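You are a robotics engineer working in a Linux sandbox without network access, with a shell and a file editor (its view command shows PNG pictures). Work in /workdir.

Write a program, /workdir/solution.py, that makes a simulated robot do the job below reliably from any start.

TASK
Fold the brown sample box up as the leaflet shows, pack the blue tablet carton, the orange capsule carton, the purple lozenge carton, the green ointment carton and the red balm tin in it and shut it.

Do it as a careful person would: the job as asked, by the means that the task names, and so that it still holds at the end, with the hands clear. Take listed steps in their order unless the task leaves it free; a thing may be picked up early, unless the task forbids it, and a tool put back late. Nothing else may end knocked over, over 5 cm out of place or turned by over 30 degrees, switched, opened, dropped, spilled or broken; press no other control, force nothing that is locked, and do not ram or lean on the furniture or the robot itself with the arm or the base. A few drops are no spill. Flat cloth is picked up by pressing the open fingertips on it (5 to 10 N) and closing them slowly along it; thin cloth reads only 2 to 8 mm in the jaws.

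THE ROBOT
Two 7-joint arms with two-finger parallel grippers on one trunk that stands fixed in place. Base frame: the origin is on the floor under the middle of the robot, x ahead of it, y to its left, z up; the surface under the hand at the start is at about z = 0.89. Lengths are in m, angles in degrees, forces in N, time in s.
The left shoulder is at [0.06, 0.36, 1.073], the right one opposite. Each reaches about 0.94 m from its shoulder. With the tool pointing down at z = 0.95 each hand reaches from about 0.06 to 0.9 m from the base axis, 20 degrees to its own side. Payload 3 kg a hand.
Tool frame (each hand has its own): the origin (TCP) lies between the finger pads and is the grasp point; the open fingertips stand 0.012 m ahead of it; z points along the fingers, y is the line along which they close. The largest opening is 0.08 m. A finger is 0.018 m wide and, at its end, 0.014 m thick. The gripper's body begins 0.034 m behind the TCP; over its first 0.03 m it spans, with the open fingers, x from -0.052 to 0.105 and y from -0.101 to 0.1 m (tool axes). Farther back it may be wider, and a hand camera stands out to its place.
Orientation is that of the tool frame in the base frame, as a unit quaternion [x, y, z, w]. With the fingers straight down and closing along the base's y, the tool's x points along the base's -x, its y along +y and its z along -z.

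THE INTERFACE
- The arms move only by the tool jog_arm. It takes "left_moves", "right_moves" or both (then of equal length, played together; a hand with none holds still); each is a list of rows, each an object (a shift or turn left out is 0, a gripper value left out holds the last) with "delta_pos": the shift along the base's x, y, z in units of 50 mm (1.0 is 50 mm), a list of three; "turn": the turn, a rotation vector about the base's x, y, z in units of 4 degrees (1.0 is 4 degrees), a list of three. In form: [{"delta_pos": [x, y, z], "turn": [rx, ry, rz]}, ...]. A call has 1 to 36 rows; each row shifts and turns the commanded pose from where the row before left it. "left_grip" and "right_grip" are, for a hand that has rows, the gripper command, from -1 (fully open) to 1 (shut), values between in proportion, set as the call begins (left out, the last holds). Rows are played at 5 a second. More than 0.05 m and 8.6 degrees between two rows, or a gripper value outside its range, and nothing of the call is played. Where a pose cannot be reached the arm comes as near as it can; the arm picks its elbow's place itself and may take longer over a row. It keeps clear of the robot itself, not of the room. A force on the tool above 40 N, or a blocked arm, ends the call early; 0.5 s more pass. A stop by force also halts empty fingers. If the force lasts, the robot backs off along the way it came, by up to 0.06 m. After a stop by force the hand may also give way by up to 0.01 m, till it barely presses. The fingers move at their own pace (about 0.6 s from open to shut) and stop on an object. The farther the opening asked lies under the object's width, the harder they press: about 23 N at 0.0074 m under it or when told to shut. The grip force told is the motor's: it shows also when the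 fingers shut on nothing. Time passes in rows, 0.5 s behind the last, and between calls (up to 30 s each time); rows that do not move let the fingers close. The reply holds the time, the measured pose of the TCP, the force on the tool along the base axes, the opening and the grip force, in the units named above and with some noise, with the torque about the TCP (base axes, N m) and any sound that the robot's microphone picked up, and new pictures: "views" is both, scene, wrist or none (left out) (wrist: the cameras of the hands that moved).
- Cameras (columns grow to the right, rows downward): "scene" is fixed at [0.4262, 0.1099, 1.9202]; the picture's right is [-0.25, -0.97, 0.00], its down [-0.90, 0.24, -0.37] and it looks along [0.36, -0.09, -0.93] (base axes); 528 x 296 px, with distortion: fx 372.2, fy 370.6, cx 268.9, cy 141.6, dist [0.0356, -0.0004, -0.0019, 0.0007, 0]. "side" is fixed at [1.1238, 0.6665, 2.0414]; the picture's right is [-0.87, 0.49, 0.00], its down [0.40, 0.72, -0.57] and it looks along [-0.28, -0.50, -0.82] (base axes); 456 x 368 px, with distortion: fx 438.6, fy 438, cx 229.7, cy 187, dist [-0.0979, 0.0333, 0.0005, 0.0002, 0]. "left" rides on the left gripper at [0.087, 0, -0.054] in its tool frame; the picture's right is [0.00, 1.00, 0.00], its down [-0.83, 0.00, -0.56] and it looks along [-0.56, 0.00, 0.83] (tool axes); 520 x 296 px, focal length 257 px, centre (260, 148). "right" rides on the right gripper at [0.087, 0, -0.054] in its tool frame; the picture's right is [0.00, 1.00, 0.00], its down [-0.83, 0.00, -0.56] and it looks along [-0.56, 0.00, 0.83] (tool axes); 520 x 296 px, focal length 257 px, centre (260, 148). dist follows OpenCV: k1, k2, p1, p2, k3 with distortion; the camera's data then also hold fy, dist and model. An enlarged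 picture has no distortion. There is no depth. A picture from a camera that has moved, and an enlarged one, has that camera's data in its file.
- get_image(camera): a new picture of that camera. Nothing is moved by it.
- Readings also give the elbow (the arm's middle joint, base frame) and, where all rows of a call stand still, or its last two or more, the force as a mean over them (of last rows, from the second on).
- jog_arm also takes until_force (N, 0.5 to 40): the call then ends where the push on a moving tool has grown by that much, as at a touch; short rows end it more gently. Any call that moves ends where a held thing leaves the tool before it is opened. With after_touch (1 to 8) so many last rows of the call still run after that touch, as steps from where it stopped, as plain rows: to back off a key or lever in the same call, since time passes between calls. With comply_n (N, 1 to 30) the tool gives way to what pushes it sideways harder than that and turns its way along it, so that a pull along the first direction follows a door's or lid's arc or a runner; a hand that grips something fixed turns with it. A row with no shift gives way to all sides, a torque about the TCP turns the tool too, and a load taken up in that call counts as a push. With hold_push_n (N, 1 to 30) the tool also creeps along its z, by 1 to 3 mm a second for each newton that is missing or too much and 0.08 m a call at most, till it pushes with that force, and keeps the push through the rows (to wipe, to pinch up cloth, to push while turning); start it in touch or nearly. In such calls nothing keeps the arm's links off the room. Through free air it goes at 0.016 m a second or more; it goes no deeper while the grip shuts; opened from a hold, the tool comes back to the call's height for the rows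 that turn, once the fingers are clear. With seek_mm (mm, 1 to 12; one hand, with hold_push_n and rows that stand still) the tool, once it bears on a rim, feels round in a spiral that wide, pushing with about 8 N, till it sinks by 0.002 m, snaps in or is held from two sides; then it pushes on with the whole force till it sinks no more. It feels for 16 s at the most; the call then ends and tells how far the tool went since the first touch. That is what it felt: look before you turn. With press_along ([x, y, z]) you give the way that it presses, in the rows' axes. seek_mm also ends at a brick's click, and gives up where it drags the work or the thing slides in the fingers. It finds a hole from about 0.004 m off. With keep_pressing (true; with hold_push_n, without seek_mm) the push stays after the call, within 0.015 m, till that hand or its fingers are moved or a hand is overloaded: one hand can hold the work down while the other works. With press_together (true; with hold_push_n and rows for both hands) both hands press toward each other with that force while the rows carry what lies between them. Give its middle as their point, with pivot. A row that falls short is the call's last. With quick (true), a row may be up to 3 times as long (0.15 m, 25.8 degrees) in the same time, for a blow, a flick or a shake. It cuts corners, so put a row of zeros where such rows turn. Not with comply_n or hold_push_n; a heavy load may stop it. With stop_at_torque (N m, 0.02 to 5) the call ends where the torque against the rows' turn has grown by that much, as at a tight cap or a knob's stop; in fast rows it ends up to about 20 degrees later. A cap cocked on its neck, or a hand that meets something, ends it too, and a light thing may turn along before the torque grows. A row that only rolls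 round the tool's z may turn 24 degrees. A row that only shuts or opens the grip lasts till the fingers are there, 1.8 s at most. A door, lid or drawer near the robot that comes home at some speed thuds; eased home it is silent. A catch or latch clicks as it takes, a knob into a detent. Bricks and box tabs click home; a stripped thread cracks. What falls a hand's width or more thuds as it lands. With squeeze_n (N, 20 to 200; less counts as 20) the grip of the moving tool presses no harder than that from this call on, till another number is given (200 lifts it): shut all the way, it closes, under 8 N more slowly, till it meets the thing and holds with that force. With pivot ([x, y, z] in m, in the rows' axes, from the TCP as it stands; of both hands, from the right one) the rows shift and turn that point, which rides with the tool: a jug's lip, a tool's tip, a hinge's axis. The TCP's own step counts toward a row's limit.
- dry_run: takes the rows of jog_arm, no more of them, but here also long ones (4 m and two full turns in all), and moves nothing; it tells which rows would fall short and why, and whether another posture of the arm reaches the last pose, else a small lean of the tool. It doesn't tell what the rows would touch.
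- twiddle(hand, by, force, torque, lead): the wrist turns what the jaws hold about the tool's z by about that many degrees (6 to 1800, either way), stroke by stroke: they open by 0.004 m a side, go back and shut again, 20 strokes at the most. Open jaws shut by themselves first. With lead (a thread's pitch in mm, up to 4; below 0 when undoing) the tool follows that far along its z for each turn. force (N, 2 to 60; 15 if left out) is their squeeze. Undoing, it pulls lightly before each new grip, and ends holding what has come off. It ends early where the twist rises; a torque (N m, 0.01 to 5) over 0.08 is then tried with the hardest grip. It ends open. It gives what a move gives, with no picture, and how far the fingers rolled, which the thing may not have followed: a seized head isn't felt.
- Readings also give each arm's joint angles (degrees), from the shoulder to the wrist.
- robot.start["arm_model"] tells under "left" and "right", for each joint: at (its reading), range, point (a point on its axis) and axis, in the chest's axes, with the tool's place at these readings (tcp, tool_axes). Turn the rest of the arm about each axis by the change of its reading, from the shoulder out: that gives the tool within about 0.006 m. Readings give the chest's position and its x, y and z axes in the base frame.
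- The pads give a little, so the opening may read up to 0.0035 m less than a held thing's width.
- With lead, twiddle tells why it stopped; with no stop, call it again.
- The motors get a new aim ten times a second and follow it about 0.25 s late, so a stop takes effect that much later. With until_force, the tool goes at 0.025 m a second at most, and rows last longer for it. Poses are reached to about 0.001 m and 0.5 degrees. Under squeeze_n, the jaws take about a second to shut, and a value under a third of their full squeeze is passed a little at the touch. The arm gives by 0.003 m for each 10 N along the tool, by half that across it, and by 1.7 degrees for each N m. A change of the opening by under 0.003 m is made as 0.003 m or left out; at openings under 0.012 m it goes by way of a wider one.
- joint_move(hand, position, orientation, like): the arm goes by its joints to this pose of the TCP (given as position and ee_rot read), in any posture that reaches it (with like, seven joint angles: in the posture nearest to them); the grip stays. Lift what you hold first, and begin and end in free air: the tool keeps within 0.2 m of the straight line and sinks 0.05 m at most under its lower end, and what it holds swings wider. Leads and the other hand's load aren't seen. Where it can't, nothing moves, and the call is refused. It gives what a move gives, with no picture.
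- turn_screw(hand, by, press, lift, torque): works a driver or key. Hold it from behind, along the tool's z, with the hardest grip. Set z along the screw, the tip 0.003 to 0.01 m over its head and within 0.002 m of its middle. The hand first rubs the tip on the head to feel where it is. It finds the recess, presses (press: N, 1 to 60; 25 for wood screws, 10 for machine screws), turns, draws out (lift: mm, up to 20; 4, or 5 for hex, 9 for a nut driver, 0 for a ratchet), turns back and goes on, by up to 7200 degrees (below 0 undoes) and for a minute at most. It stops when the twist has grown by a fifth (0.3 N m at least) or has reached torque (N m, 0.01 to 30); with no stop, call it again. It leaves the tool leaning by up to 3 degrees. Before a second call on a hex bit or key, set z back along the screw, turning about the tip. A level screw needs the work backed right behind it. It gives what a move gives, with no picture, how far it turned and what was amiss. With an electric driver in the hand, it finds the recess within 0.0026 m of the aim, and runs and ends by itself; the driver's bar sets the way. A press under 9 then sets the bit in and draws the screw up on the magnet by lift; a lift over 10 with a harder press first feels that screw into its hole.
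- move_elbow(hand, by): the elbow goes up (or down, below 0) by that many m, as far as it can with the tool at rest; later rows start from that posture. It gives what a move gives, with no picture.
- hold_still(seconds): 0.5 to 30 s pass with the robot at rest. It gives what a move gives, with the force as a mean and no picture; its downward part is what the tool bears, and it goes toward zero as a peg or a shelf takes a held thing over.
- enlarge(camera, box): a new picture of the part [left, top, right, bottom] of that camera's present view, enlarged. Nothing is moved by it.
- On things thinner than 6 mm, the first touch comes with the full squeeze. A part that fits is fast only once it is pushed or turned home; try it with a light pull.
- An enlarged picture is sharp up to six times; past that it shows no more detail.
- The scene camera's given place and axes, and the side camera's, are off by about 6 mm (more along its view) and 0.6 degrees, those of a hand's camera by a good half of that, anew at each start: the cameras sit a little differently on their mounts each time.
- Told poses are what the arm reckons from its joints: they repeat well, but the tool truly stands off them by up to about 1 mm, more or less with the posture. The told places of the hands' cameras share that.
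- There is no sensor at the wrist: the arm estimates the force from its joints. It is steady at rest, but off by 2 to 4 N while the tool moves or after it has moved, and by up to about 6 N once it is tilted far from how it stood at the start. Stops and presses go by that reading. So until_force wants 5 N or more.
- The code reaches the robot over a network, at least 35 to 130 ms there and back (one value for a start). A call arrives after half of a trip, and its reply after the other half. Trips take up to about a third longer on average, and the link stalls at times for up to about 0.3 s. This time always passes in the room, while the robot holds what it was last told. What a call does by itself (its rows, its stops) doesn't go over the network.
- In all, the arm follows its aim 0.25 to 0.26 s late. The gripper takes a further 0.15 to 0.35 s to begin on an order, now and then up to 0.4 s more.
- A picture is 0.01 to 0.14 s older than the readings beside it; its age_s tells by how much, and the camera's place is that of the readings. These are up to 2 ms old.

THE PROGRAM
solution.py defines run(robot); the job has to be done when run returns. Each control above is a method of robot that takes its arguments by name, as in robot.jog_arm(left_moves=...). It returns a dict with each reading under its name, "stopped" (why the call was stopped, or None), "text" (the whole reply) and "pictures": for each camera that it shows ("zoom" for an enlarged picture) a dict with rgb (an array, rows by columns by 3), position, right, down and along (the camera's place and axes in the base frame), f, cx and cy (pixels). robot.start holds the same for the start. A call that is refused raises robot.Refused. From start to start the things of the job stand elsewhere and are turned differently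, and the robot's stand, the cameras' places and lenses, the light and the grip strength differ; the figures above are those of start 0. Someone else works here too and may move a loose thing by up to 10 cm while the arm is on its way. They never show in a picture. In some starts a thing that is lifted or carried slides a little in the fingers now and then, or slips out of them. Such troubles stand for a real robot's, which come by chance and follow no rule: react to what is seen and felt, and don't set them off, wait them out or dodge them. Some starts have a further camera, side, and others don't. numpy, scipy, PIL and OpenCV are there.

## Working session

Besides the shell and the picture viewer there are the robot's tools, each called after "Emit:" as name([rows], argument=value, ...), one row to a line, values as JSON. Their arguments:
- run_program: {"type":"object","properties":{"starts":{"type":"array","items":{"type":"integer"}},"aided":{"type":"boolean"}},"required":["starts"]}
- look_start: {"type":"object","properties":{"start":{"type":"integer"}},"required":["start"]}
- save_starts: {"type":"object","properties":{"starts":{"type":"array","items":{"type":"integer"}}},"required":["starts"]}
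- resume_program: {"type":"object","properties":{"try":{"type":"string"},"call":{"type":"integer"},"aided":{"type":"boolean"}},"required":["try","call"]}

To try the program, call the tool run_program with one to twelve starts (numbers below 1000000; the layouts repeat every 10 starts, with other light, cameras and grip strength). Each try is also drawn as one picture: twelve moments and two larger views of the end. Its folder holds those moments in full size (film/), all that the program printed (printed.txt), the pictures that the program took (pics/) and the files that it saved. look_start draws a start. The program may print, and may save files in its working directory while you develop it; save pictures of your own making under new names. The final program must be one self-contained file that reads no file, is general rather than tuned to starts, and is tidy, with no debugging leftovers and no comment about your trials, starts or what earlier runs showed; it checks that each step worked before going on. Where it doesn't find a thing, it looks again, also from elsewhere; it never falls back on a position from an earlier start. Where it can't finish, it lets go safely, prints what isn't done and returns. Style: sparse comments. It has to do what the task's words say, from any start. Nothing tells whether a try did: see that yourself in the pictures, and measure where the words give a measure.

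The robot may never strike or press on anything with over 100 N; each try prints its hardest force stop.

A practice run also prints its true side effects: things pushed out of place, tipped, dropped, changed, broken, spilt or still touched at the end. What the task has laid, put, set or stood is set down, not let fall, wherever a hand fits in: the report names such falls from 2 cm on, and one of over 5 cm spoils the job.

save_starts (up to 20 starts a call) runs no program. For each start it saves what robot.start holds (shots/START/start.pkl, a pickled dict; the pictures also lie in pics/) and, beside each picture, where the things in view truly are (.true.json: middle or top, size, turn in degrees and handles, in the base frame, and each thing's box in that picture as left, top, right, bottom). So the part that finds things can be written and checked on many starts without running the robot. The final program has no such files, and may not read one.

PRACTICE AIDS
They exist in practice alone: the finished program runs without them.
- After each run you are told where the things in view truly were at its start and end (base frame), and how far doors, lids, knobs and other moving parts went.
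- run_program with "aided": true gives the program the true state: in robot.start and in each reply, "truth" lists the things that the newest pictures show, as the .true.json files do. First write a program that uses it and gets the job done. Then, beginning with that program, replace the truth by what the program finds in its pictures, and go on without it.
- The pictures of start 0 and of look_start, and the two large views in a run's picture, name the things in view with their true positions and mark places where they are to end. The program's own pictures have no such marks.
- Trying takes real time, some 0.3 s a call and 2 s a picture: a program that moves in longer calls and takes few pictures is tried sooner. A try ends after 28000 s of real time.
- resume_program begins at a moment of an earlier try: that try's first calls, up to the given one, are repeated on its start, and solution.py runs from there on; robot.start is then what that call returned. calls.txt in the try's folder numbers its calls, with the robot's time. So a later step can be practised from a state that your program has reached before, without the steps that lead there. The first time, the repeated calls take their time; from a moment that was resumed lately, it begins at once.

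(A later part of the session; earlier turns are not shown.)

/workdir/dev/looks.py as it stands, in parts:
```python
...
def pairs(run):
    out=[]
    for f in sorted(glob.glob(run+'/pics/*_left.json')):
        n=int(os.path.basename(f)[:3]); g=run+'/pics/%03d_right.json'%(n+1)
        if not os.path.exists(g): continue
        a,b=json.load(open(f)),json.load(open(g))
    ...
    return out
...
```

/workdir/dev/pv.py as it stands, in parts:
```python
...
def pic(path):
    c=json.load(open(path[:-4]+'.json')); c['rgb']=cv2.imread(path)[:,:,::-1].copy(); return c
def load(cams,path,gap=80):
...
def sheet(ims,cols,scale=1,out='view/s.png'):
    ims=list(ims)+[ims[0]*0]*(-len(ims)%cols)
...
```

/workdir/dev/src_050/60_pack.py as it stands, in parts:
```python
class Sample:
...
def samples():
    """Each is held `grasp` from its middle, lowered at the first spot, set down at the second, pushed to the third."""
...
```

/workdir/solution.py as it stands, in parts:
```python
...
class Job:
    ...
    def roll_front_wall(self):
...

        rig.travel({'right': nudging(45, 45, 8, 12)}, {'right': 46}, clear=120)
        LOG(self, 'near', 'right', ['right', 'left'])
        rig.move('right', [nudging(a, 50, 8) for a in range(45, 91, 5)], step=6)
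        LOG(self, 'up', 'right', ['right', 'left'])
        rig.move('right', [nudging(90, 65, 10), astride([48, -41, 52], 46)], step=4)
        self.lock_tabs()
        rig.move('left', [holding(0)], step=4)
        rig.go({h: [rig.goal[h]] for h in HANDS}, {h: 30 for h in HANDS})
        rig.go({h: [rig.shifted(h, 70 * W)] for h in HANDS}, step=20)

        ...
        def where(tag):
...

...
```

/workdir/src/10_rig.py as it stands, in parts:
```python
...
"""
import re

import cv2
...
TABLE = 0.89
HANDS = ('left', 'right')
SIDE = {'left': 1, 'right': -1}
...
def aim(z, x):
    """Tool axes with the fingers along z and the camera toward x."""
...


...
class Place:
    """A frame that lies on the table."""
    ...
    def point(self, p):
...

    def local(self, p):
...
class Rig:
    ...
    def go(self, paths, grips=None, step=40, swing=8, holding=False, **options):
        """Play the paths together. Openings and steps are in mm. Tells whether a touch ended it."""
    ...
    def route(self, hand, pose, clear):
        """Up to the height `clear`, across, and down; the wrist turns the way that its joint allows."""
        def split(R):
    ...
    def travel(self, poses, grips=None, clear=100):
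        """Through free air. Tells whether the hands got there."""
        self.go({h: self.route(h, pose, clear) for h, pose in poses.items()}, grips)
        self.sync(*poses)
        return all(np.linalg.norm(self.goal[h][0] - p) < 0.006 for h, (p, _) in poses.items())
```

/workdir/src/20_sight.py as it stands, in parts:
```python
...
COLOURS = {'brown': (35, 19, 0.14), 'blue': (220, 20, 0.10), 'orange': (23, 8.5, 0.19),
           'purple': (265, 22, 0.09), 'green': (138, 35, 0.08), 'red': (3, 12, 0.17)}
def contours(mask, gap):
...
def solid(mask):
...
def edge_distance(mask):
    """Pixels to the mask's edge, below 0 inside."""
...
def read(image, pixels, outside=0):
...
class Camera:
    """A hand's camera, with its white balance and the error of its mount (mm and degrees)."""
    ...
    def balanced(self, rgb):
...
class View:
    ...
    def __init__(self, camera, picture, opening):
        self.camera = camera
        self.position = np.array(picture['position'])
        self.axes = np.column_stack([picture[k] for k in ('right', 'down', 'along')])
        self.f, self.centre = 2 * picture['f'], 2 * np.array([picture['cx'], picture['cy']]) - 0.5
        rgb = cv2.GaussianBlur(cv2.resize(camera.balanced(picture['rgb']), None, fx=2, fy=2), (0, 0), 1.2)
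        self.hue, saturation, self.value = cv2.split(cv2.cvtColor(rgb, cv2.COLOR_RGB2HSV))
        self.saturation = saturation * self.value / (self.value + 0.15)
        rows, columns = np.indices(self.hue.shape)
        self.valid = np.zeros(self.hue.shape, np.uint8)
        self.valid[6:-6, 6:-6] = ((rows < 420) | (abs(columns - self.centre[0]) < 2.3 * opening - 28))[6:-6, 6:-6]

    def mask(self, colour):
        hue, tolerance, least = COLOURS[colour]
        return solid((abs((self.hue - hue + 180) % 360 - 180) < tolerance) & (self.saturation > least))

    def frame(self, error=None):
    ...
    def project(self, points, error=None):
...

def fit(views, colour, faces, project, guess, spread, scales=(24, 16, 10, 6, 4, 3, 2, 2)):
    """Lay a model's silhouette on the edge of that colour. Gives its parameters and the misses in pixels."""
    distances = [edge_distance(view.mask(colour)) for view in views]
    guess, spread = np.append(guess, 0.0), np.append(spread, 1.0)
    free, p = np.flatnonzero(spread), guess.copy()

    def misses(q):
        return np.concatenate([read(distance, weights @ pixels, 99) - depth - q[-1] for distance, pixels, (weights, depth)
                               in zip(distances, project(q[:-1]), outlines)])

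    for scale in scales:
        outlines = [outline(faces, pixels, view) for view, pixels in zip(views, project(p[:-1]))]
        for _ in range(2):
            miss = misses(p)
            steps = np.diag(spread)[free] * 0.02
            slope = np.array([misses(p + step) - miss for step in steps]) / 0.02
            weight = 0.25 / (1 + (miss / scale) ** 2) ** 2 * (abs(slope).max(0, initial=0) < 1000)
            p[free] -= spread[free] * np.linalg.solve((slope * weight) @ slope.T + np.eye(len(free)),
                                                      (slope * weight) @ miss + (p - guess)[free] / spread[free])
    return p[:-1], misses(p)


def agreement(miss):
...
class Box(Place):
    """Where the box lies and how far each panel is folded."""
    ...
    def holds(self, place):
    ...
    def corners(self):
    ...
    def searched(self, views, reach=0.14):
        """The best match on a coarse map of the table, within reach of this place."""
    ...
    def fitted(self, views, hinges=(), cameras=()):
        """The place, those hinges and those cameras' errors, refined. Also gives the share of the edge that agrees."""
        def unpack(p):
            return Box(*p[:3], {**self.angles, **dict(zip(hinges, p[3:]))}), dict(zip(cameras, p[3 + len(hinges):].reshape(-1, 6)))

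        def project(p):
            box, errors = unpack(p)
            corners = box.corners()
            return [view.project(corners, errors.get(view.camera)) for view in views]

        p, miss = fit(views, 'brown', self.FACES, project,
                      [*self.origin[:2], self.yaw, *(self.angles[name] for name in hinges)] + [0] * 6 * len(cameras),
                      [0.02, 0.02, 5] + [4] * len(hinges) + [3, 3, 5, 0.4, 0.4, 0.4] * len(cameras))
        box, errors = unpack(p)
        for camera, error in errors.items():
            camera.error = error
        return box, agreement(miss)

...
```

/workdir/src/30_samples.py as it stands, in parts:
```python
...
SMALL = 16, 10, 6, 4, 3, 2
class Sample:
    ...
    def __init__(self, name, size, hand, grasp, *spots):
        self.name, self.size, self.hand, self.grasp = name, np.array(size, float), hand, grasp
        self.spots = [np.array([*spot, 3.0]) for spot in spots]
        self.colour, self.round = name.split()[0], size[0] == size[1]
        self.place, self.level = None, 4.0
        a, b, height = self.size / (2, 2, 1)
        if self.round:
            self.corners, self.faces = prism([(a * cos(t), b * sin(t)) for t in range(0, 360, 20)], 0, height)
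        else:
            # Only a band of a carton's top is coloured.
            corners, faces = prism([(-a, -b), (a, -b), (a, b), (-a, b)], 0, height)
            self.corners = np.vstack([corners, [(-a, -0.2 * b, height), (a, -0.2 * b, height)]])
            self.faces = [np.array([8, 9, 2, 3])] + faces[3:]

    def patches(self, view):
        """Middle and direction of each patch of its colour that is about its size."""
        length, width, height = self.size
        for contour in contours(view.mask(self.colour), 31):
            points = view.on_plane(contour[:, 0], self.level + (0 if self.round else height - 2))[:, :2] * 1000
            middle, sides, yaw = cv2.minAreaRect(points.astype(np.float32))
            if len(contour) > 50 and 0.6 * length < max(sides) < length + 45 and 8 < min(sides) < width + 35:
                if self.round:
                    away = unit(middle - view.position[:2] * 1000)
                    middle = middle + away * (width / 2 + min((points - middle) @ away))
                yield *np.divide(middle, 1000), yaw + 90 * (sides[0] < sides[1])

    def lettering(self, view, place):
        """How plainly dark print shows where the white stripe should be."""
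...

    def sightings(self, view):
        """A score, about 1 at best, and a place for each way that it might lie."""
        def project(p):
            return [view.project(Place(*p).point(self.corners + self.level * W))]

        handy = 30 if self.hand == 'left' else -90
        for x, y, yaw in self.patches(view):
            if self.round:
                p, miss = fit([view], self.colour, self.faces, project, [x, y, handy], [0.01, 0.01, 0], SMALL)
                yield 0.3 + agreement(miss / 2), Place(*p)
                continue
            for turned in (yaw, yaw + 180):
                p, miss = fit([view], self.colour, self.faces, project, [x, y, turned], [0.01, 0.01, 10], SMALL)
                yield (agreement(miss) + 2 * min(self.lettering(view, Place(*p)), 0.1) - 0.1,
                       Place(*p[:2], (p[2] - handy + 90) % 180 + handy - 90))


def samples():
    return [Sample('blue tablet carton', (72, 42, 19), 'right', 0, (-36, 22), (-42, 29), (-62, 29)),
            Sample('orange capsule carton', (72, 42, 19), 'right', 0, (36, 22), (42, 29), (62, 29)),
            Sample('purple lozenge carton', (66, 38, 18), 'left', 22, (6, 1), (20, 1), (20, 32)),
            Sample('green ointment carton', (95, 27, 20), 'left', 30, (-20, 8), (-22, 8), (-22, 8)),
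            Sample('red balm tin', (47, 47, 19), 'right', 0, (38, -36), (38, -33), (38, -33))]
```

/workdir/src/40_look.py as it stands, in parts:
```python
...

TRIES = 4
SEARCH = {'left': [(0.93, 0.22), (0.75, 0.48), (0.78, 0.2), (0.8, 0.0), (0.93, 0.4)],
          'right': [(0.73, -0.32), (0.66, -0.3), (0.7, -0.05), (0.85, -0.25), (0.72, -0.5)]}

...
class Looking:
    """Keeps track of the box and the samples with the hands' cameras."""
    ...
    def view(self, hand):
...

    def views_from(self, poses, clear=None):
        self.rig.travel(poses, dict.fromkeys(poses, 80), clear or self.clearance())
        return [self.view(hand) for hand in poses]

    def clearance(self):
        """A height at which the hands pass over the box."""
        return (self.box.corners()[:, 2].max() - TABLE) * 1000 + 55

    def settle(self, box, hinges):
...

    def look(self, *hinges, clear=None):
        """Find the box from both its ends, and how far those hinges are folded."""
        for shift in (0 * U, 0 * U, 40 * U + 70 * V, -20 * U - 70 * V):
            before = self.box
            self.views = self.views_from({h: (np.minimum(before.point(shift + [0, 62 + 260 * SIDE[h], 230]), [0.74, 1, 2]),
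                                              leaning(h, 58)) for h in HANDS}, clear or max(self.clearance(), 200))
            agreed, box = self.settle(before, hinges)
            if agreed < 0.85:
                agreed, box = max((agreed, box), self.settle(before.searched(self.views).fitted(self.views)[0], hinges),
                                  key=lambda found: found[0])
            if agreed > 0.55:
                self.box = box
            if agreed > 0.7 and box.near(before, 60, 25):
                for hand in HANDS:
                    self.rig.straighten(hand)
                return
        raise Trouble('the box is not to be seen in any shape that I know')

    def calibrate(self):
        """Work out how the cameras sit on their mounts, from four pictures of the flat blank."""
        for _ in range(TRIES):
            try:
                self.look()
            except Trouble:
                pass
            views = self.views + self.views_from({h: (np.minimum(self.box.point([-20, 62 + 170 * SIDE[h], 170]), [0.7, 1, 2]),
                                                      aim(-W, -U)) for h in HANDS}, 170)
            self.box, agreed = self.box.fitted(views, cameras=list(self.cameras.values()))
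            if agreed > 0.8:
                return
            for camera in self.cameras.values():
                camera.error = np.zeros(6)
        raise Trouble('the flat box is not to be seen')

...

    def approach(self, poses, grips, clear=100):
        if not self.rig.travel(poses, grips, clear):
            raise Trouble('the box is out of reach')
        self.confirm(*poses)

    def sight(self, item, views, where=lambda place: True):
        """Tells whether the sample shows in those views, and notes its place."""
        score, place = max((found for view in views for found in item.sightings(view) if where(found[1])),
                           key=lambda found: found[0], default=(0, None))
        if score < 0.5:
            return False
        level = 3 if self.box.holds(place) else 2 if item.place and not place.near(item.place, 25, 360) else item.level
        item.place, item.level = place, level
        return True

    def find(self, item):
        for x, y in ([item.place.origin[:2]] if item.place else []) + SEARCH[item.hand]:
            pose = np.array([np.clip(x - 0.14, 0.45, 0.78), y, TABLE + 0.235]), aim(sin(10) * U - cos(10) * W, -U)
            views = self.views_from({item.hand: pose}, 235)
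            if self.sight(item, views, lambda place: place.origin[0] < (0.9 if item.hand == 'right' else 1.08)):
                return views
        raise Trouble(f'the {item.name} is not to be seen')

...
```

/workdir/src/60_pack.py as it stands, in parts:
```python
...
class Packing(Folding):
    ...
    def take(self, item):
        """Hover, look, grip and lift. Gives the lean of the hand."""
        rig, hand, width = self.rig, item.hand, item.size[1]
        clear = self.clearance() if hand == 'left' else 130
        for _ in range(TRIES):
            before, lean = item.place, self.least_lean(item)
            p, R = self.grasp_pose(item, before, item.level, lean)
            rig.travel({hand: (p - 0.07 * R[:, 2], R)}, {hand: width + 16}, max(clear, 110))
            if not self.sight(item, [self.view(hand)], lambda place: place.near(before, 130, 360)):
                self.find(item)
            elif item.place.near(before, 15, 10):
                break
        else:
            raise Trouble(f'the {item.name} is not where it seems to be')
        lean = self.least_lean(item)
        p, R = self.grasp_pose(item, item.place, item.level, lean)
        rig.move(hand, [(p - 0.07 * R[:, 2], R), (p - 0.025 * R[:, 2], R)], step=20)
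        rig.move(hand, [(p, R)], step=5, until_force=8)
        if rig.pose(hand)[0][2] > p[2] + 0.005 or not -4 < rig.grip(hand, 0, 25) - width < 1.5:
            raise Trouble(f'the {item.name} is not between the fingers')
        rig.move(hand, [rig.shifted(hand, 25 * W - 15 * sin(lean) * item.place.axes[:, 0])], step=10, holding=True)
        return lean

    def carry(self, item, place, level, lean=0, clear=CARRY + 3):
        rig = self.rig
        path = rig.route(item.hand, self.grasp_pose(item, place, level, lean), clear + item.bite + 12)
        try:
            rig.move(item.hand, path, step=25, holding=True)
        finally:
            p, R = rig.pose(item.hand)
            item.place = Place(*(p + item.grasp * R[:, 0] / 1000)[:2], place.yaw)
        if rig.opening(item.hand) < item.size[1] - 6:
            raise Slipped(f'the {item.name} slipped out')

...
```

```bash
cd /workdir && python3 - <<'E'
s=open('src/10_rig.py').read()
s=s.replace("""        \"\"\"Through free air. Tells whether the hands got there.\"\"\"
        self.go({h: self.route(h, pose, clear) for h, pose in poses.items()}, grips)
""","""        \"\"\"Through free air, at one height or at one for each hand. Tells whether they got there.\"\"\"
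        self.go({h: self.route(h, pose, clear[h] if isinstance(clear, dict) else clear) for h, pose in poses.items()}, grips)
""")
open('src/10_rig.py','w').write(s)
s=open('src/40_look.py').read()
s=s.replace("""    def views_from(self, poses, clear=None):
        self.rig.travel(poses, dict.fromkeys(poses, 80), clear or self.clearance())
        return [self.view(hand) for hand in poses]

    def clearance(self):
        \"\"\"A height at which the hands pass over the box.\"\"\"
        return (self.box.corners()[:, 2].max() - TABLE) * 1000 + 55
""","""    def views_from(self, poses):
        self.rig.travel(poses, dict.fromkeys(poses, 80), self.clearance(160))
        return [self.view(hand) for hand in poses]

    def clearance(self, least=100):
        \"\"\"Heights to travel at; only the left hand has the lid in its way.\"\"\"
        return {'left': max((self.box.corners()[:, 2].max() - TABLE) * 1000 + 55, least), 'right': least}
""")
s=s.replace("def look(self, *hinges, clear=None):","def look(self, *hinges):").replace("for h in HANDS}, clear or max(self.clearance(), 200))","for h in HANDS})")
s=s.replace("aim(-W, -U)) for h in HANDS}, 170)","aim(-W, -U)) for h in HANDS})")
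s=s.replace("""        score, place = max((found for view in views for found in item.sightings(view) if where(found[1])),
                           key=lambda found: found[0], default=(0, None))""","""        found = [(score, place) for view in views for score, place in item.sightings(view)
                 if where(place) and place.origin[0] < FARTHEST[item.hand]]
        score, place = max(found, key=lambda found: found[0], default=(0, None))""")
s=s.replace("""            views = self.views_from({item.hand: pose}, 235)
            if self.sight(item, views, lambda place: place.origin[0] < (0.9 if item.hand == 'right' else 1.08)):""","""            views = self.views_from({item.hand: pose})
            if self.sight(item, views):""")
s=s.replace("TRIES = 4\n","TRIES = 4\nFARTHEST = {'left': 1.1, 'right': 0.92}\n")
s=s.replace("    def approach(self, poses, grips, clear=100):\n        if not self.rig.travel(poses, grips, clear):","    def approach(self, poses, grips, clear=100):\n        if not self.rig.travel(poses, grips, clear):")
open('src/40_look.py','w').write(s)
s=open('src/60_pack.py').read()
s=s.replace("        clear = self.clearance() if hand == 'left' else 130\n","").replace("{hand: width + 16}, max(clear, 110))","{hand: width + 16}, self.clearance(110))")
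s=s.replace("item.place = Place(*(p + item.grasp * R[:, 0] / 1000)[:2], place.yaw)","item.place, item.level = Place(*(p + item.grasp * R[:, 0] / 1000)[:2], place.yaw), 2")
open('src/60_pack.py','w').write(s)
E
cat > src/aid.py <<'E'


# ---------------------------------------------------------------- dev only
import sys as _sys, pickle as _pickle
np.set_printoptions(suppress=True,precision=4,linewidth=200)
_SH={'left side':'near side','right side':'far side','left front ear':'near front ear','right front ear':'far front ear','left back ear':'near back ear','right back ear':'far back ear','front wall':'front','wall top':'top','inner wall':'inner','back wall':'back','lid':'lid','lid flap':'flap','left lid wing':'near wing','right lid wing':'far wing'}
_ab=lambda k:''.join(w[0] for w in k.split()) if ' ' in k else k
_J=[None]; _T={}; _F=open('log.txt','w',buffering=1); _print=print; _N=[0]; _ALL=[]
def L(*a): _print(*a,file=_F)
def print(*a): _print(*a); L('#####',*a)
def _who():
    f=_sys._getframe(2); out=[]
    while f and len(out)<2:
        n=f.f_code.co_name
        if n not in('g','go','move','grip','travel','wait','view','<lambda>','<listcomp>','<dictcomp>','views_from','repeat','w'): out.append('%s:%d'%(n,f.f_lineno))
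        f=f.f_back
    return '<'.join(out)
class Ears:
    def __init__(s,r):
        s._r=r; s.start=dict(r.start); s.Refused=r.Refused; s.start.setdefault('arm_model',{h:{'point':[[0.06,0.36*SIDE[h],0]]} for h in HANDS})
    def __getattr__(s,n):
        f=getattr(s._r,n)
        def g(**k):
            o=f(**k); _N[0]+=1; box=_J[0].box
            t='%d t=%.0f %s'%(_N[0],o.get('clock',0),_who())
            if n=='get_image':
                T={x['name'].replace('brown sample box ',''):x for x in o.get('truth') or []}; _T.update(T); _ALL.append((_N[0],k['camera'],T))
                t+=' PIC '+k['camera']+' '+' '.join('%s=%.0f'%(_ab(_SH[x]),T[x]['now']) for x in _SH if x in T and abs(T[x]['now'])>1)
                if 'brown sample box' in T: b=T['brown sample box']; t+=' BOX %s %.0f'%(box.local(b['centre'])[:2].round(1),b['yaw']-box.yaw)+(' TILT %s'%b['tilt'] if b['tilt'] else '')
                for it in _J[0].samples:
                    if it.name in T: x=T[it.name]; t+=' %s%s%.0f'%(it.colour[:3],box.local(x['centre']).round().astype(int),x['yaw'])+('T%s'%x['tilt'] if x['tilt'] else '')
            else:
                for h in HANDS:
                    if n!='jog_arm' or h+'_moves' in k:
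                        R=Rotation.from_quat(o[h+'_ee_rot']).as_matrix()
                        t+=' | %s %s F%s o%.1f g%.0f'%(h[0].upper(),box.local(o[h+'_position']+0.012*R[:,2]).round(1),(np.array(o[h+'_contact_force'])@box.axes).round().astype(int),o[h+'_opening']*1000,o[h+'_grip_force'])
            L(t)
            for l in o.get('text','').split('\n'):
                if n!='get_image' and l.strip() and not l.startswith(('left_','right_','clock','chest','truth','stops so far')) and 'joints allow' not in l and 'as was asked' not in l: L('   !',l[:250])
            return o
        return g
_init=Looking.__init__
def _i(s,r): _J[0]=s; _init(s,Ears(r))
Looking.__init__=_i
def _wrap(cls,name,after):
    f=getattr(cls,name)
    def w(s,*a,**k):
        r=f(s,*a,**k); after(s,r,*a); return r
    setattr(cls,name,w)
def _looked(s,r,*a):
    b=_T.get('brown sample box')
    L('LOOK',s.box.origin[:2],'%.1f'%s.box.yaw,'true at',b and (s.box.local(b['centre'])[:2].round(1),round(b['yaw']-s.box.yaw,1)),' '.join('%s=%.0f'%(_ab(k),v) for k,v in s.box.angles.items() if abs(v)>1))
    _pickle.dump((_N[0],[*s.box.origin[:2],s.box.yaw],s.box.angles,{h:(c.white,c.error) for h,c in s.cameras.items()},[(it.place and [*it.place.origin[:2],it.place.yaw],it.level) for it in s.samples]),open('state_%04d.pkl'%_N[0],'wb'))
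    _pickle.dump(_ALL,open('truth.pkl','wb'))
_wrap(Looking,'look',_looked)
_wrap(Looking,'calibrate',lambda s,r:(L('CAL',[(c.white.round(3),c.error.round(2)) for c in s.cameras.values()]),_looked(s,r)))
_wrap(Looking,'settle',lambda s,r,*a:L('   settle %.2f'%r[0]))
_wrap(Box,'overhang',lambda s,r,v:L('   overhang n=%d beyond=%.2f on=%.2f'%(len(r),np.mean(r>7) if len(r) else 0,np.mean(abs(r)<7) if len(r) else 0)))
def _seen(s,r,it,*a):
    t=_T.get(it.name)
    L('   SIGHT',it.colour,r,r and (it.place.origin[:2].round(3),round(it.place.yaw),it.level),r and t and ('true at',it.place.local(t['centre'])[:2].round(1),round((t['yaw']-it.place.yaw+90)%180-90)),_SC[:]); _SC.clear()
_wrap(Looking,'sight',_seen)
_SC=[]; _sg=Sample.sightings
def _s(s,v):
    for r in _sg(s,v): _SC.append(round(float(r[0]),2)); yield r
Sample.sightings=_s
def restore(job,state):
    n,b,angles,cams,items=state; _N[0]=n
    job.box=Box(*b,angles)
    for h,(w,e) in cams.items(): job.cameras[h].white,job.cameras[h].error=np.array(w),np.array(e)
    for it,(p,l) in zip(job.samples,items): it.place,it.level=p and Place(*p),l
E
cat > dev/r4.py <<'E'
TRIES=2
E
dev/b.sh r4.py && python3 -m pyflakes solution.py 2>&1 | head; 
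cat > dev/t6.py <<'E'
__name__='x'
exec(open('/workdir/dev/looks.py').read())
for start in (31,33,36,37,38):
    run='runs/041_start%d'%start; o=[]
    for i,h in enumerate(HANDS):
        for f in (run+'/pics/000_%s.png'%h,pairs(run)[0][i]):
            c=Camera(); c.balanced(pic(f)['rgb']); o.append(c.white.round(3))
    np.set_printoptions(precision=3); print(o)
cams={h:Camera() for h in HANDS}; run='runs/041_start33'
vs=[load(cams,p) for p in pairs(run)[0]]+[load(cams,run+'/pics/000_%s.png'%h) for h in HANDS]
b=Box(0.68,0,0).searched(vs); b,ag=b.fitted(vs); b,ag=b.fitted(vs,cameras=list(cams.values()))
box=Box(0.6206,0.041,-0.1); ims=[]
for n in (423,447,471,499,525,551):
    v=load(cams,'runs/050_start33/pics/%d_right.png'%n); s=str(n)
    im=cv2.resize(v.rgb,None,fx=2,fy=2)[:,:,::-1].copy()
    for it in samples():
        it.level=3; r=sorted([x for x in it.sightings(v) if box.holds(x[1])],key=lambda r:-r[0])
        s+=' | '+it.colour+' '+' '.join('%.2f%s%.0f'%(a,box.local(P.origin)[:2].round(),P.yaw) for a,P in r[:2])
        cv2.drawContours(im,cv2.findContours(v.mask(it.colour),cv2.RETR_LIST,cv2.CHAIN_APPROX_NONE)[0],-1,(255,255,0),1)
    print(s); ims.append(im[130:450,330:730])
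sheet(ims,3,1.3)
E
python3 dev/t6.py
```

```text
python3.13: No module named pyflakes
[array([1.089, 0.998, 0.914]), array([1.084, 1.   , 0.917]), array([1.005, 1.032, 0.964]), array([1.   , 1.032, 0.97 ])]
[array([1.019, 1.004, 0.978]), array([1.014, 1.006, 0.981]), array([1.064, 0.986, 0.951]), array([1.055, 0.986, 0.959])]
[array([1.072, 0.989, 0.939]), array([1.069, 0.99 , 0.942]), array([1.095, 0.987, 0.916]), array([1.089, 0.99 , 0.921])]
[array([1.064, 0.984, 0.952]), array([1.062, 0.986, 0.951]), array([1.066, 0.98 , 0.955]), array([1.059, 0.982, 0.96 ])]
[array([1.019, 0.99 , 0.99 ]), array([1.016, 0.993, 0.994]), array([1.042, 0.978, 0.981]), array([1.039, 0.98 , 0.983])]
423 | blue  | orange  | purple  | green  | red 
447 | blue 0.88[-65.  36.]-91 0.62[-47.  36.]-91 | orange 0.20[86. 70.]-177 | purple  | green  | red 
471 | blue 0.88[-65.  36.]-91 0.71[-47.  35.]-91 | orange 0.12[-62. -58.]-14 | purple  | green  | red 
499 | blue 0.85[-64.  36.]-91 0.71[-46.  35.]-91 | orange  | purple 0.69[20. 41.]91 0.69[36. 41.]90 | green  | red 
525 | blue 0.88[-64.  36.]-91 0.68[-46.  35.]-91 | orange  | purple 0.70[21. 41.]90 0.68[36. 41.]90 | green 0.81[-21.  17.]89 0.67[-10.  11.]89 | red 
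551 | blue 0.90[-64.  36.]-91 0.64[-47.  36.]-91 | orange 0.02[-44. -71.]-8 | purple 0.69[20. 42.]91 0.66[36. 41.]90 | green 0.81[-21.  17.]89 0.68[-10.  18.]89 | red 1.07[ 37. -28.]-90
```

View /workdir/view/s.png

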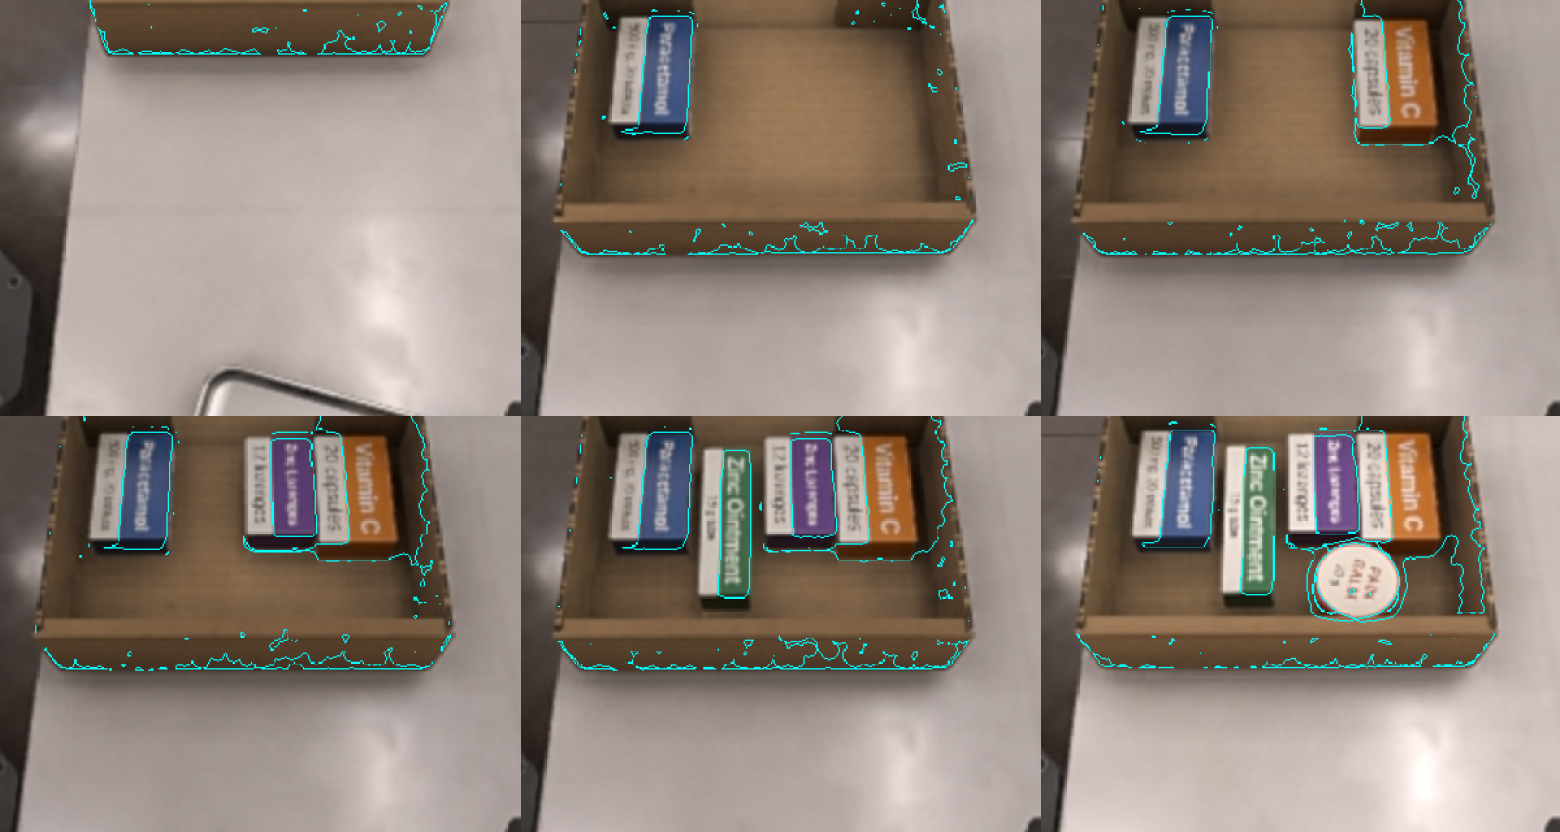

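```bash
cd /workdir && python3 - <<'E'
s=open('src/20_sight.py').read()
s=s.replace("""    def mask(self, colour):
        hue, tolerance, least = COLOURS[colour]
        return solid((abs((self.hue - hue + 180) % 360 - 180) < tolerance) & (self.saturation > least))
""","""    def mask(self, colour, strictness=1):
        hue, tolerance, least = COLOURS[colour]
        return solid((abs((self.hue - hue + 180) % 360 - 180) < tolerance) & (self.saturation > least * strictness))
""")
s=s.replace("def fit(views, colour, faces,","def fit(views, masks, faces,").replace("on the edge of that colour.","on the masks' edges.").replace("distances = [edge_distance(view.mask(colour)) for view in views]","distances = [edge_distance(mask) for mask in masks]")
s=s.replace("p, miss = fit(views, 'brown', self.FACES, project,","p, miss = fit(views, [view.mask('brown') for view in views], self.FACES, project,")
open('src/20_sight.py','w').write(s)
s=open('src/30_samples.py').read()
s=s.replace("def patches(self, view):","def patches(self, view, mask):").replace("contours(view.mask(self.colour), 31)","contours(mask, 31)")
s=s.replace("self.place, self.level = None, 4.0","self.place, self.level, self.seen = None, 4.0, False")
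a=s.index("        handy = 30"); b=s.index("\n\ndef samples")
s=s[:a]+'''        handy = 30 if self.hand == 'left' else -90
        for mask in (view.mask(self.colour), view.mask(self.colour, 2.3)):
            for x, y, yaw in self.patches(view, mask):
                if self.round:
                    p, miss = fit([view], [mask], self.faces, project, [x, y, handy], [0.01, 0.01, 0], SMALL)
                    yield 0.3 + agreement(miss / 2), Place(*p)
                    continue
                # Sides that lie in shadow are missing from the mask.
                for faces, turned in itertools.product((self.faces, self.faces[:1]), (yaw, yaw + 180)):
                    p, miss = fit([view], [mask], faces, project, [x, y, turned], [0.01, 0.01, 10], SMALL)
                    yield (agreement(miss) + 3 * min(self.lettering(view, Place(*p)), 0.1) - 0.2,
                           Place(*p[:2], (p[2] - handy + 90) % 180 + handy - 90))
'''+s[b:]
open('src/30_samples.py','w').write(s)
s=open('src/10_rig.py').read()
s=s.replace("import re\n","import itertools\nimport re\n")
open('src/10_rig.py','w').write(s)
E
cat > dev/t5.py <<'E'
__name__='x'
exec(open('/workdir/dev/looks.py').read())
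def calibrated(start):
    cams={h:Camera() for h in HANDS}; run='runs/041_start%d'%start
    vs=[load(cams,p) for p in pairs(run)[0]]+[load(cams,run+'/pics/000_%s.png'%h) for h in HANDS]
    b=Box(0.68,0,0).searched(vs); b,ag=b.fitted(vs); b,ag=b.fitted(vs,cameras=list(cams.values()))
    return cams
def items(run): return [(m[0],np.array(eval(m[1])),float(m[2])) for m in re.findall(r'ITEM (\w+).*?(\[.*?\]) (\S+)',open(run+'/printed.txt').read())]
C={it.colour:it for it in samples()}
def test(cams,f,col,c,yaw,gap):
    it=C[col]; v=load(cams,f,gap); it.level=round((c[2]-TABLE)*1000-it.size[2]/2); t=time.time()
    r=sorted(it.sightings(v),key=lambda r:-r[0])
    print(f[5:],col,'%.1fs'%(time.time()-t),' '.join('%.2f%s%.0f'%(a,P.local(c)[:2].round().astype(int),(P.yaw-yaw+90)%180-90) for a,P in r[:5]))
for start in (31,33,36,37,38):
    cams=calibrated(start); run='runs/041_start%d'%start; I=items(run)
    for n,i in (('008',0),('023',2)): test(cams,run+'/pics/%s_left.png'%n,*I[i],C[I[i][0]].size[1]+16)
    if start==33:
        I=items('runs/050_start33')
        for k,f in enumerate(('426_right','450_right','475_left','503_left','528_right')): test(cams,'runs/050_start33/pics/%s.png'%f,*I[3*k],C[I[3*k][0]].size[1]+16)
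        for k,n in enumerate((447,471,499,525,551)): test(cams,'runs/050_start33/pics/%d_right.png'%n,*I[3*k+2],80)
E
python3 dev/t5.py
```

```text
041_start31/pics/008_left.png purple 0.5s 1.10[ 1 -2]-0 1.10[ 1 -2]-0 0.86[ 0 -2]-0 0.86[ 0 -2]-0 0.82[ 1 13]-0
041_start31/pics/023_left.png green 0.3s 0.97[ 1 -2]-0 0.97[ 1 -2]-0 0.77[1 9]-0 0.77[1 9]-0
041_start33/pics/008_left.png purple 0.5s 1.03[-2 -2]-0 1.03[-2 -2]-0 0.74[-2 13]-0 0.74[-2 13]-0 0.05[6 6]0
041_start33/pics/023_left.png green 0.5s 0.80[-9 -2]-0 0.79[-6 -2]-0 0.65[-16  -2]-0 0.61[-15  -2]-0 0.58[-3  9]-0
050_start33/pics/426_right.png blue 0.5s 0.99[-1  3]-0 0.84[-7  3]-0 0.44[ -3 -13]-2 0.30[-3 -5]-1 0.20[-3 -9]-12
050_start33/pics/450_right.png orange 0.6s 0.95[-3  2]0 0.77[-3  2]-0 0.64[ -3 -15]-0 0.23[-3 -5]-1 0.19[ 5 -5]-0
050_start33/pics/475_left.png purple 0.5s 0.98[-5 -1]0 0.92[-6 -1]0 0.90[-1 -1]0 0.88[ 0 -1]0 0.69[-5 14]0
050_start33/pics/503_left.png green 0.5s 1.09[-2 -1]-1 1.07[-3 -1]-1 1.06[-2 -1]-1 0.91[ 0 -1]-1 0.79[-3  9]-1
050_start33/pics/528_right.png red 0.1s 1.05[-2  1]16
050_start33/pics/447_right.png blue 0.5s 0.83[5 1]-1 0.80[1 0]-0 0.77[2 0]-1 0.76[  0 -17]-1 0.66[ -4 -17]-1
050_start33/pics/471_right.png orange 0.4s 0.81[ 3 -1]-1 0.78[ 3 -1]-1 0.69[  2 -18]-1 0.58[  3 -19]-1 0.31[120 107]89
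050_start33/pics/499_right.png purple 0.4s 0.98[1 0]-0 0.97[2 0]-0 0.92[ 2 16]-1 0.90[ 1 15]0 0.67[-8 16]-1
050_start33/pics/525_right.png green 0.4s 0.99[0 0]-1 0.88[-1  0]-1 0.80[ 0 11]-1 0.75[-7  0]-0 0.75[-10   0]-1
050_start33/pics/551_right.png red 0.1s 1.07[5 1]15
041_start36/pics/008_left.png purple 0.5s 1.10[1 1]0 1.10[1 1]0 0.84[ 1 16]0 0.84[ 1 16]0 0.72[7 1]1
041_start36/pics/023_left.png green 0.5s 1.01[1 1]0 1.01[1 1]0 0.79[ 1 12]0 0.79[ 1 12]0 0.64[16  1]0
041_start37/pics/008_left.png purple 0.3s 1.04[ 0 -2]-0 1.04[ 0 -2]-0 0.78[-1 13]-0 0.78[-1 13]-0
041_start37/pics/023_left.png green 0.3s 0.95[-2 -2]-0 0.95[-2 -2]-0 0.77[-2  9]-0 0.77[-2  9]-0
041_start38/pics/008_left.png purple 0.3s 1.06[-1 -2]-1 1.06[-1 -2]-1 0.79[-1 14]-1 0.79[-1 14]-1
041_start38/pics/023_left.png green 0.5s 1.08[-1 -1]-1 1.08[-1 -1]-1 0.80[-1  9]-1 0.80[-1  9]-1 0.72[-23  -1]-1
```

```bash
cd /workdir && python3 - <<'E'
s=open('src/20_sight.py').read()
s=s.replace("        rgb = cv2.GaussianBlur(cv2.resize(camera","        self.image = cv2.GaussianBlur(cv2.resize(camera").replace("cv2.cvtColor(rgb, cv2.COLOR_RGB2HSV)","cv2.cvtColor(self.image, cv2.COLOR_RGB2HSV)")
open('src/20_sight.py','w').write(s)
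s=open('src/30_samples.py').read()
s=s.replace("    def sightings(",'''    def centred(self, view, place):
        """Moved along its length to where both ends of the top lie on steps in colour."""
        length, width, height = self.size
        along = np.arange(-length / 2 - 14, length / 2 + 14.1, 0.5)
        steps = 0
        for v in (-0.45, -0.16, -0.04, 0.45):
            pixels = view.project(place.point([(u, v * width, self.level + height) for u in along]))
            colours = np.array([read(channel, pixels, np.nan) for channel in cv2.split(view.image)])
            steps = steps + np.linalg.norm(ndimage.gaussian_filter1d(np.log(colours + 0.1), 1.6, order=1), axis=0) ** 0.7
        both = steps[:57] * steps[-57:]
        shift = 0 if np.isnan(both[18:39]).any() else np.nanargmax(both) / 2 - 14
        return Place(*place.point(shift * U)[:2], place.yaw)

    def sightings(''')
s=s.replace("""                    yield (agreement(miss) + 3 * min(self.lettering(view, Place(*p)), 0.1) - 0.2,
                           Place(*p[:2], (p[2] - handy + 90) % 180 + handy - 90))""","""                    place = self.centred(view, Place(*p))
                    yield (agreement(miss) + 3 * min(self.lettering(view, place), 0.1) - 0.2,
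                           Place(*place.origin[:2], (place.yaw - handy + 90) % 180 + handy - 90))""")
open('src/30_samples.py','w').write(s)
E
python3 dev/t5.py
```

```text
041_start31/pics/008_left.png purple 0.6s 1.10[ 0 -2]-0 1.10[ 0 -2]-0 0.86[ 1 -2]-0 0.86[ 1 -2]-0 0.82[ 0 13]-0
041_start31/pics/023_left.png green 0.3s 0.97[ 1 -2]-0 0.97[ 1 -2]-0 0.77[1 9]-0 0.77[1 9]-0
041_start33/pics/008_left.png purple 0.5s 1.03[-2 -2]-0 1.03[-2 -2]-0 0.74[-2 13]-0 0.74[-2 13]-0 0.05[-2  6]0
041_start33/pics/023_left.png green 0.6s 0.82[-2 -2]-0 0.79[-2 -2]-0 0.65[-16  -2]-0 0.61[-15  -2]-0 0.58[-1  9]-0
050_start33/pics/426_right.png blue 0.5s 0.99[-2  3]-0 0.82[-2  3]-0 0.44[ -3 -13]-2 0.28[ 9 -5]-1 0.17[-4 -9]-12
050_start33/pics/450_right.png orange 0.8s 0.95[-3  2]0 0.77[-3  2]-0 0.67[  8 -15]-0 0.24[ 7 -5]-1 0.20[ 8 -5]-0
050_start33/pics/475_left.png purple 0.6s 0.98[-3 -1]0 0.92[-3 -1]0 0.90[-3 -1]0 0.88[-3 -1]0 0.69[-3 14]0
050_start33/pics/503_left.png green 0.5s 1.09[-2 -1]-1 1.07[-3 -1]-1 1.06[-2 -1]-1 0.91[ 0 -1]-1 0.79[-3  9]-1
050_start33/pics/528_right.png red 0.1s 1.05[-2  1]16
050_start33/pics/447_right.png blue 0.5s 0.80[1 0]-0 0.79[1 1]-1 0.76[  1 -17]-1 0.76[1 0]-1 0.66[  1 -17]-1
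050_start33/pics/471_right.png orange 0.5s 0.83[ 1 -1]-1 0.81[ 1 -1]-1 0.69[  1 -18]-1 0.58[  1 -19]-1 0.31[128 107]89
050_start33/pics/499_right.png purple 0.6s 0.96[0 0]-0 0.96[0 0]-0 0.91[ 0 16]-1 0.90[ 0 15]0 0.65[ 0 16]-1
050_start33/pics/525_right.png green 0.5s 0.99[-1  0]-1 0.88[-1  0]-1 0.84[-1  0]-1 0.81[-1  0]-0 0.80[-2 11]-1
050_start33/pics/551_right.png red 0.1s 1.07[5 1]15
041_start36/pics/008_left.png purple 0.5s 1.10[0 1]0 1.10[0 1]0 0.84[ 1 16]0 0.84[ 1 16]0 0.72[1 1]1
041_start36/pics/023_left.png green 0.5s 1.01[1 1]0 1.01[1 1]0 0.79[ 1 12]0 0.79[ 1 12]0 0.67[2 1]0
041_start37/pics/008_left.png purple 0.3s 1.04[ 0 -2]-0 1.04[ 0 -2]-0 0.78[-1 13]-0 0.78[-1 13]-0
041_start37/pics/023_left.png green 0.3s 0.95[-2 -2]-0 0.95[-2 -2]-0 0.77[-2  9]-0 0.77[-2  9]-0
041_start38/pics/008_left.png purple 0.2s 1.06[-1 -2]-1 1.06[-1 -2]-1 0.79[-1 14]-1 0.79[-1 14]-1
041_start38/pics/023_left.png green 0.5s 1.08[-1 -1]-1 1.08[-1 -1]-1 0.80[-1  9]-1 0.80[-1  9]-1 0.72[-23  -1]-1
```

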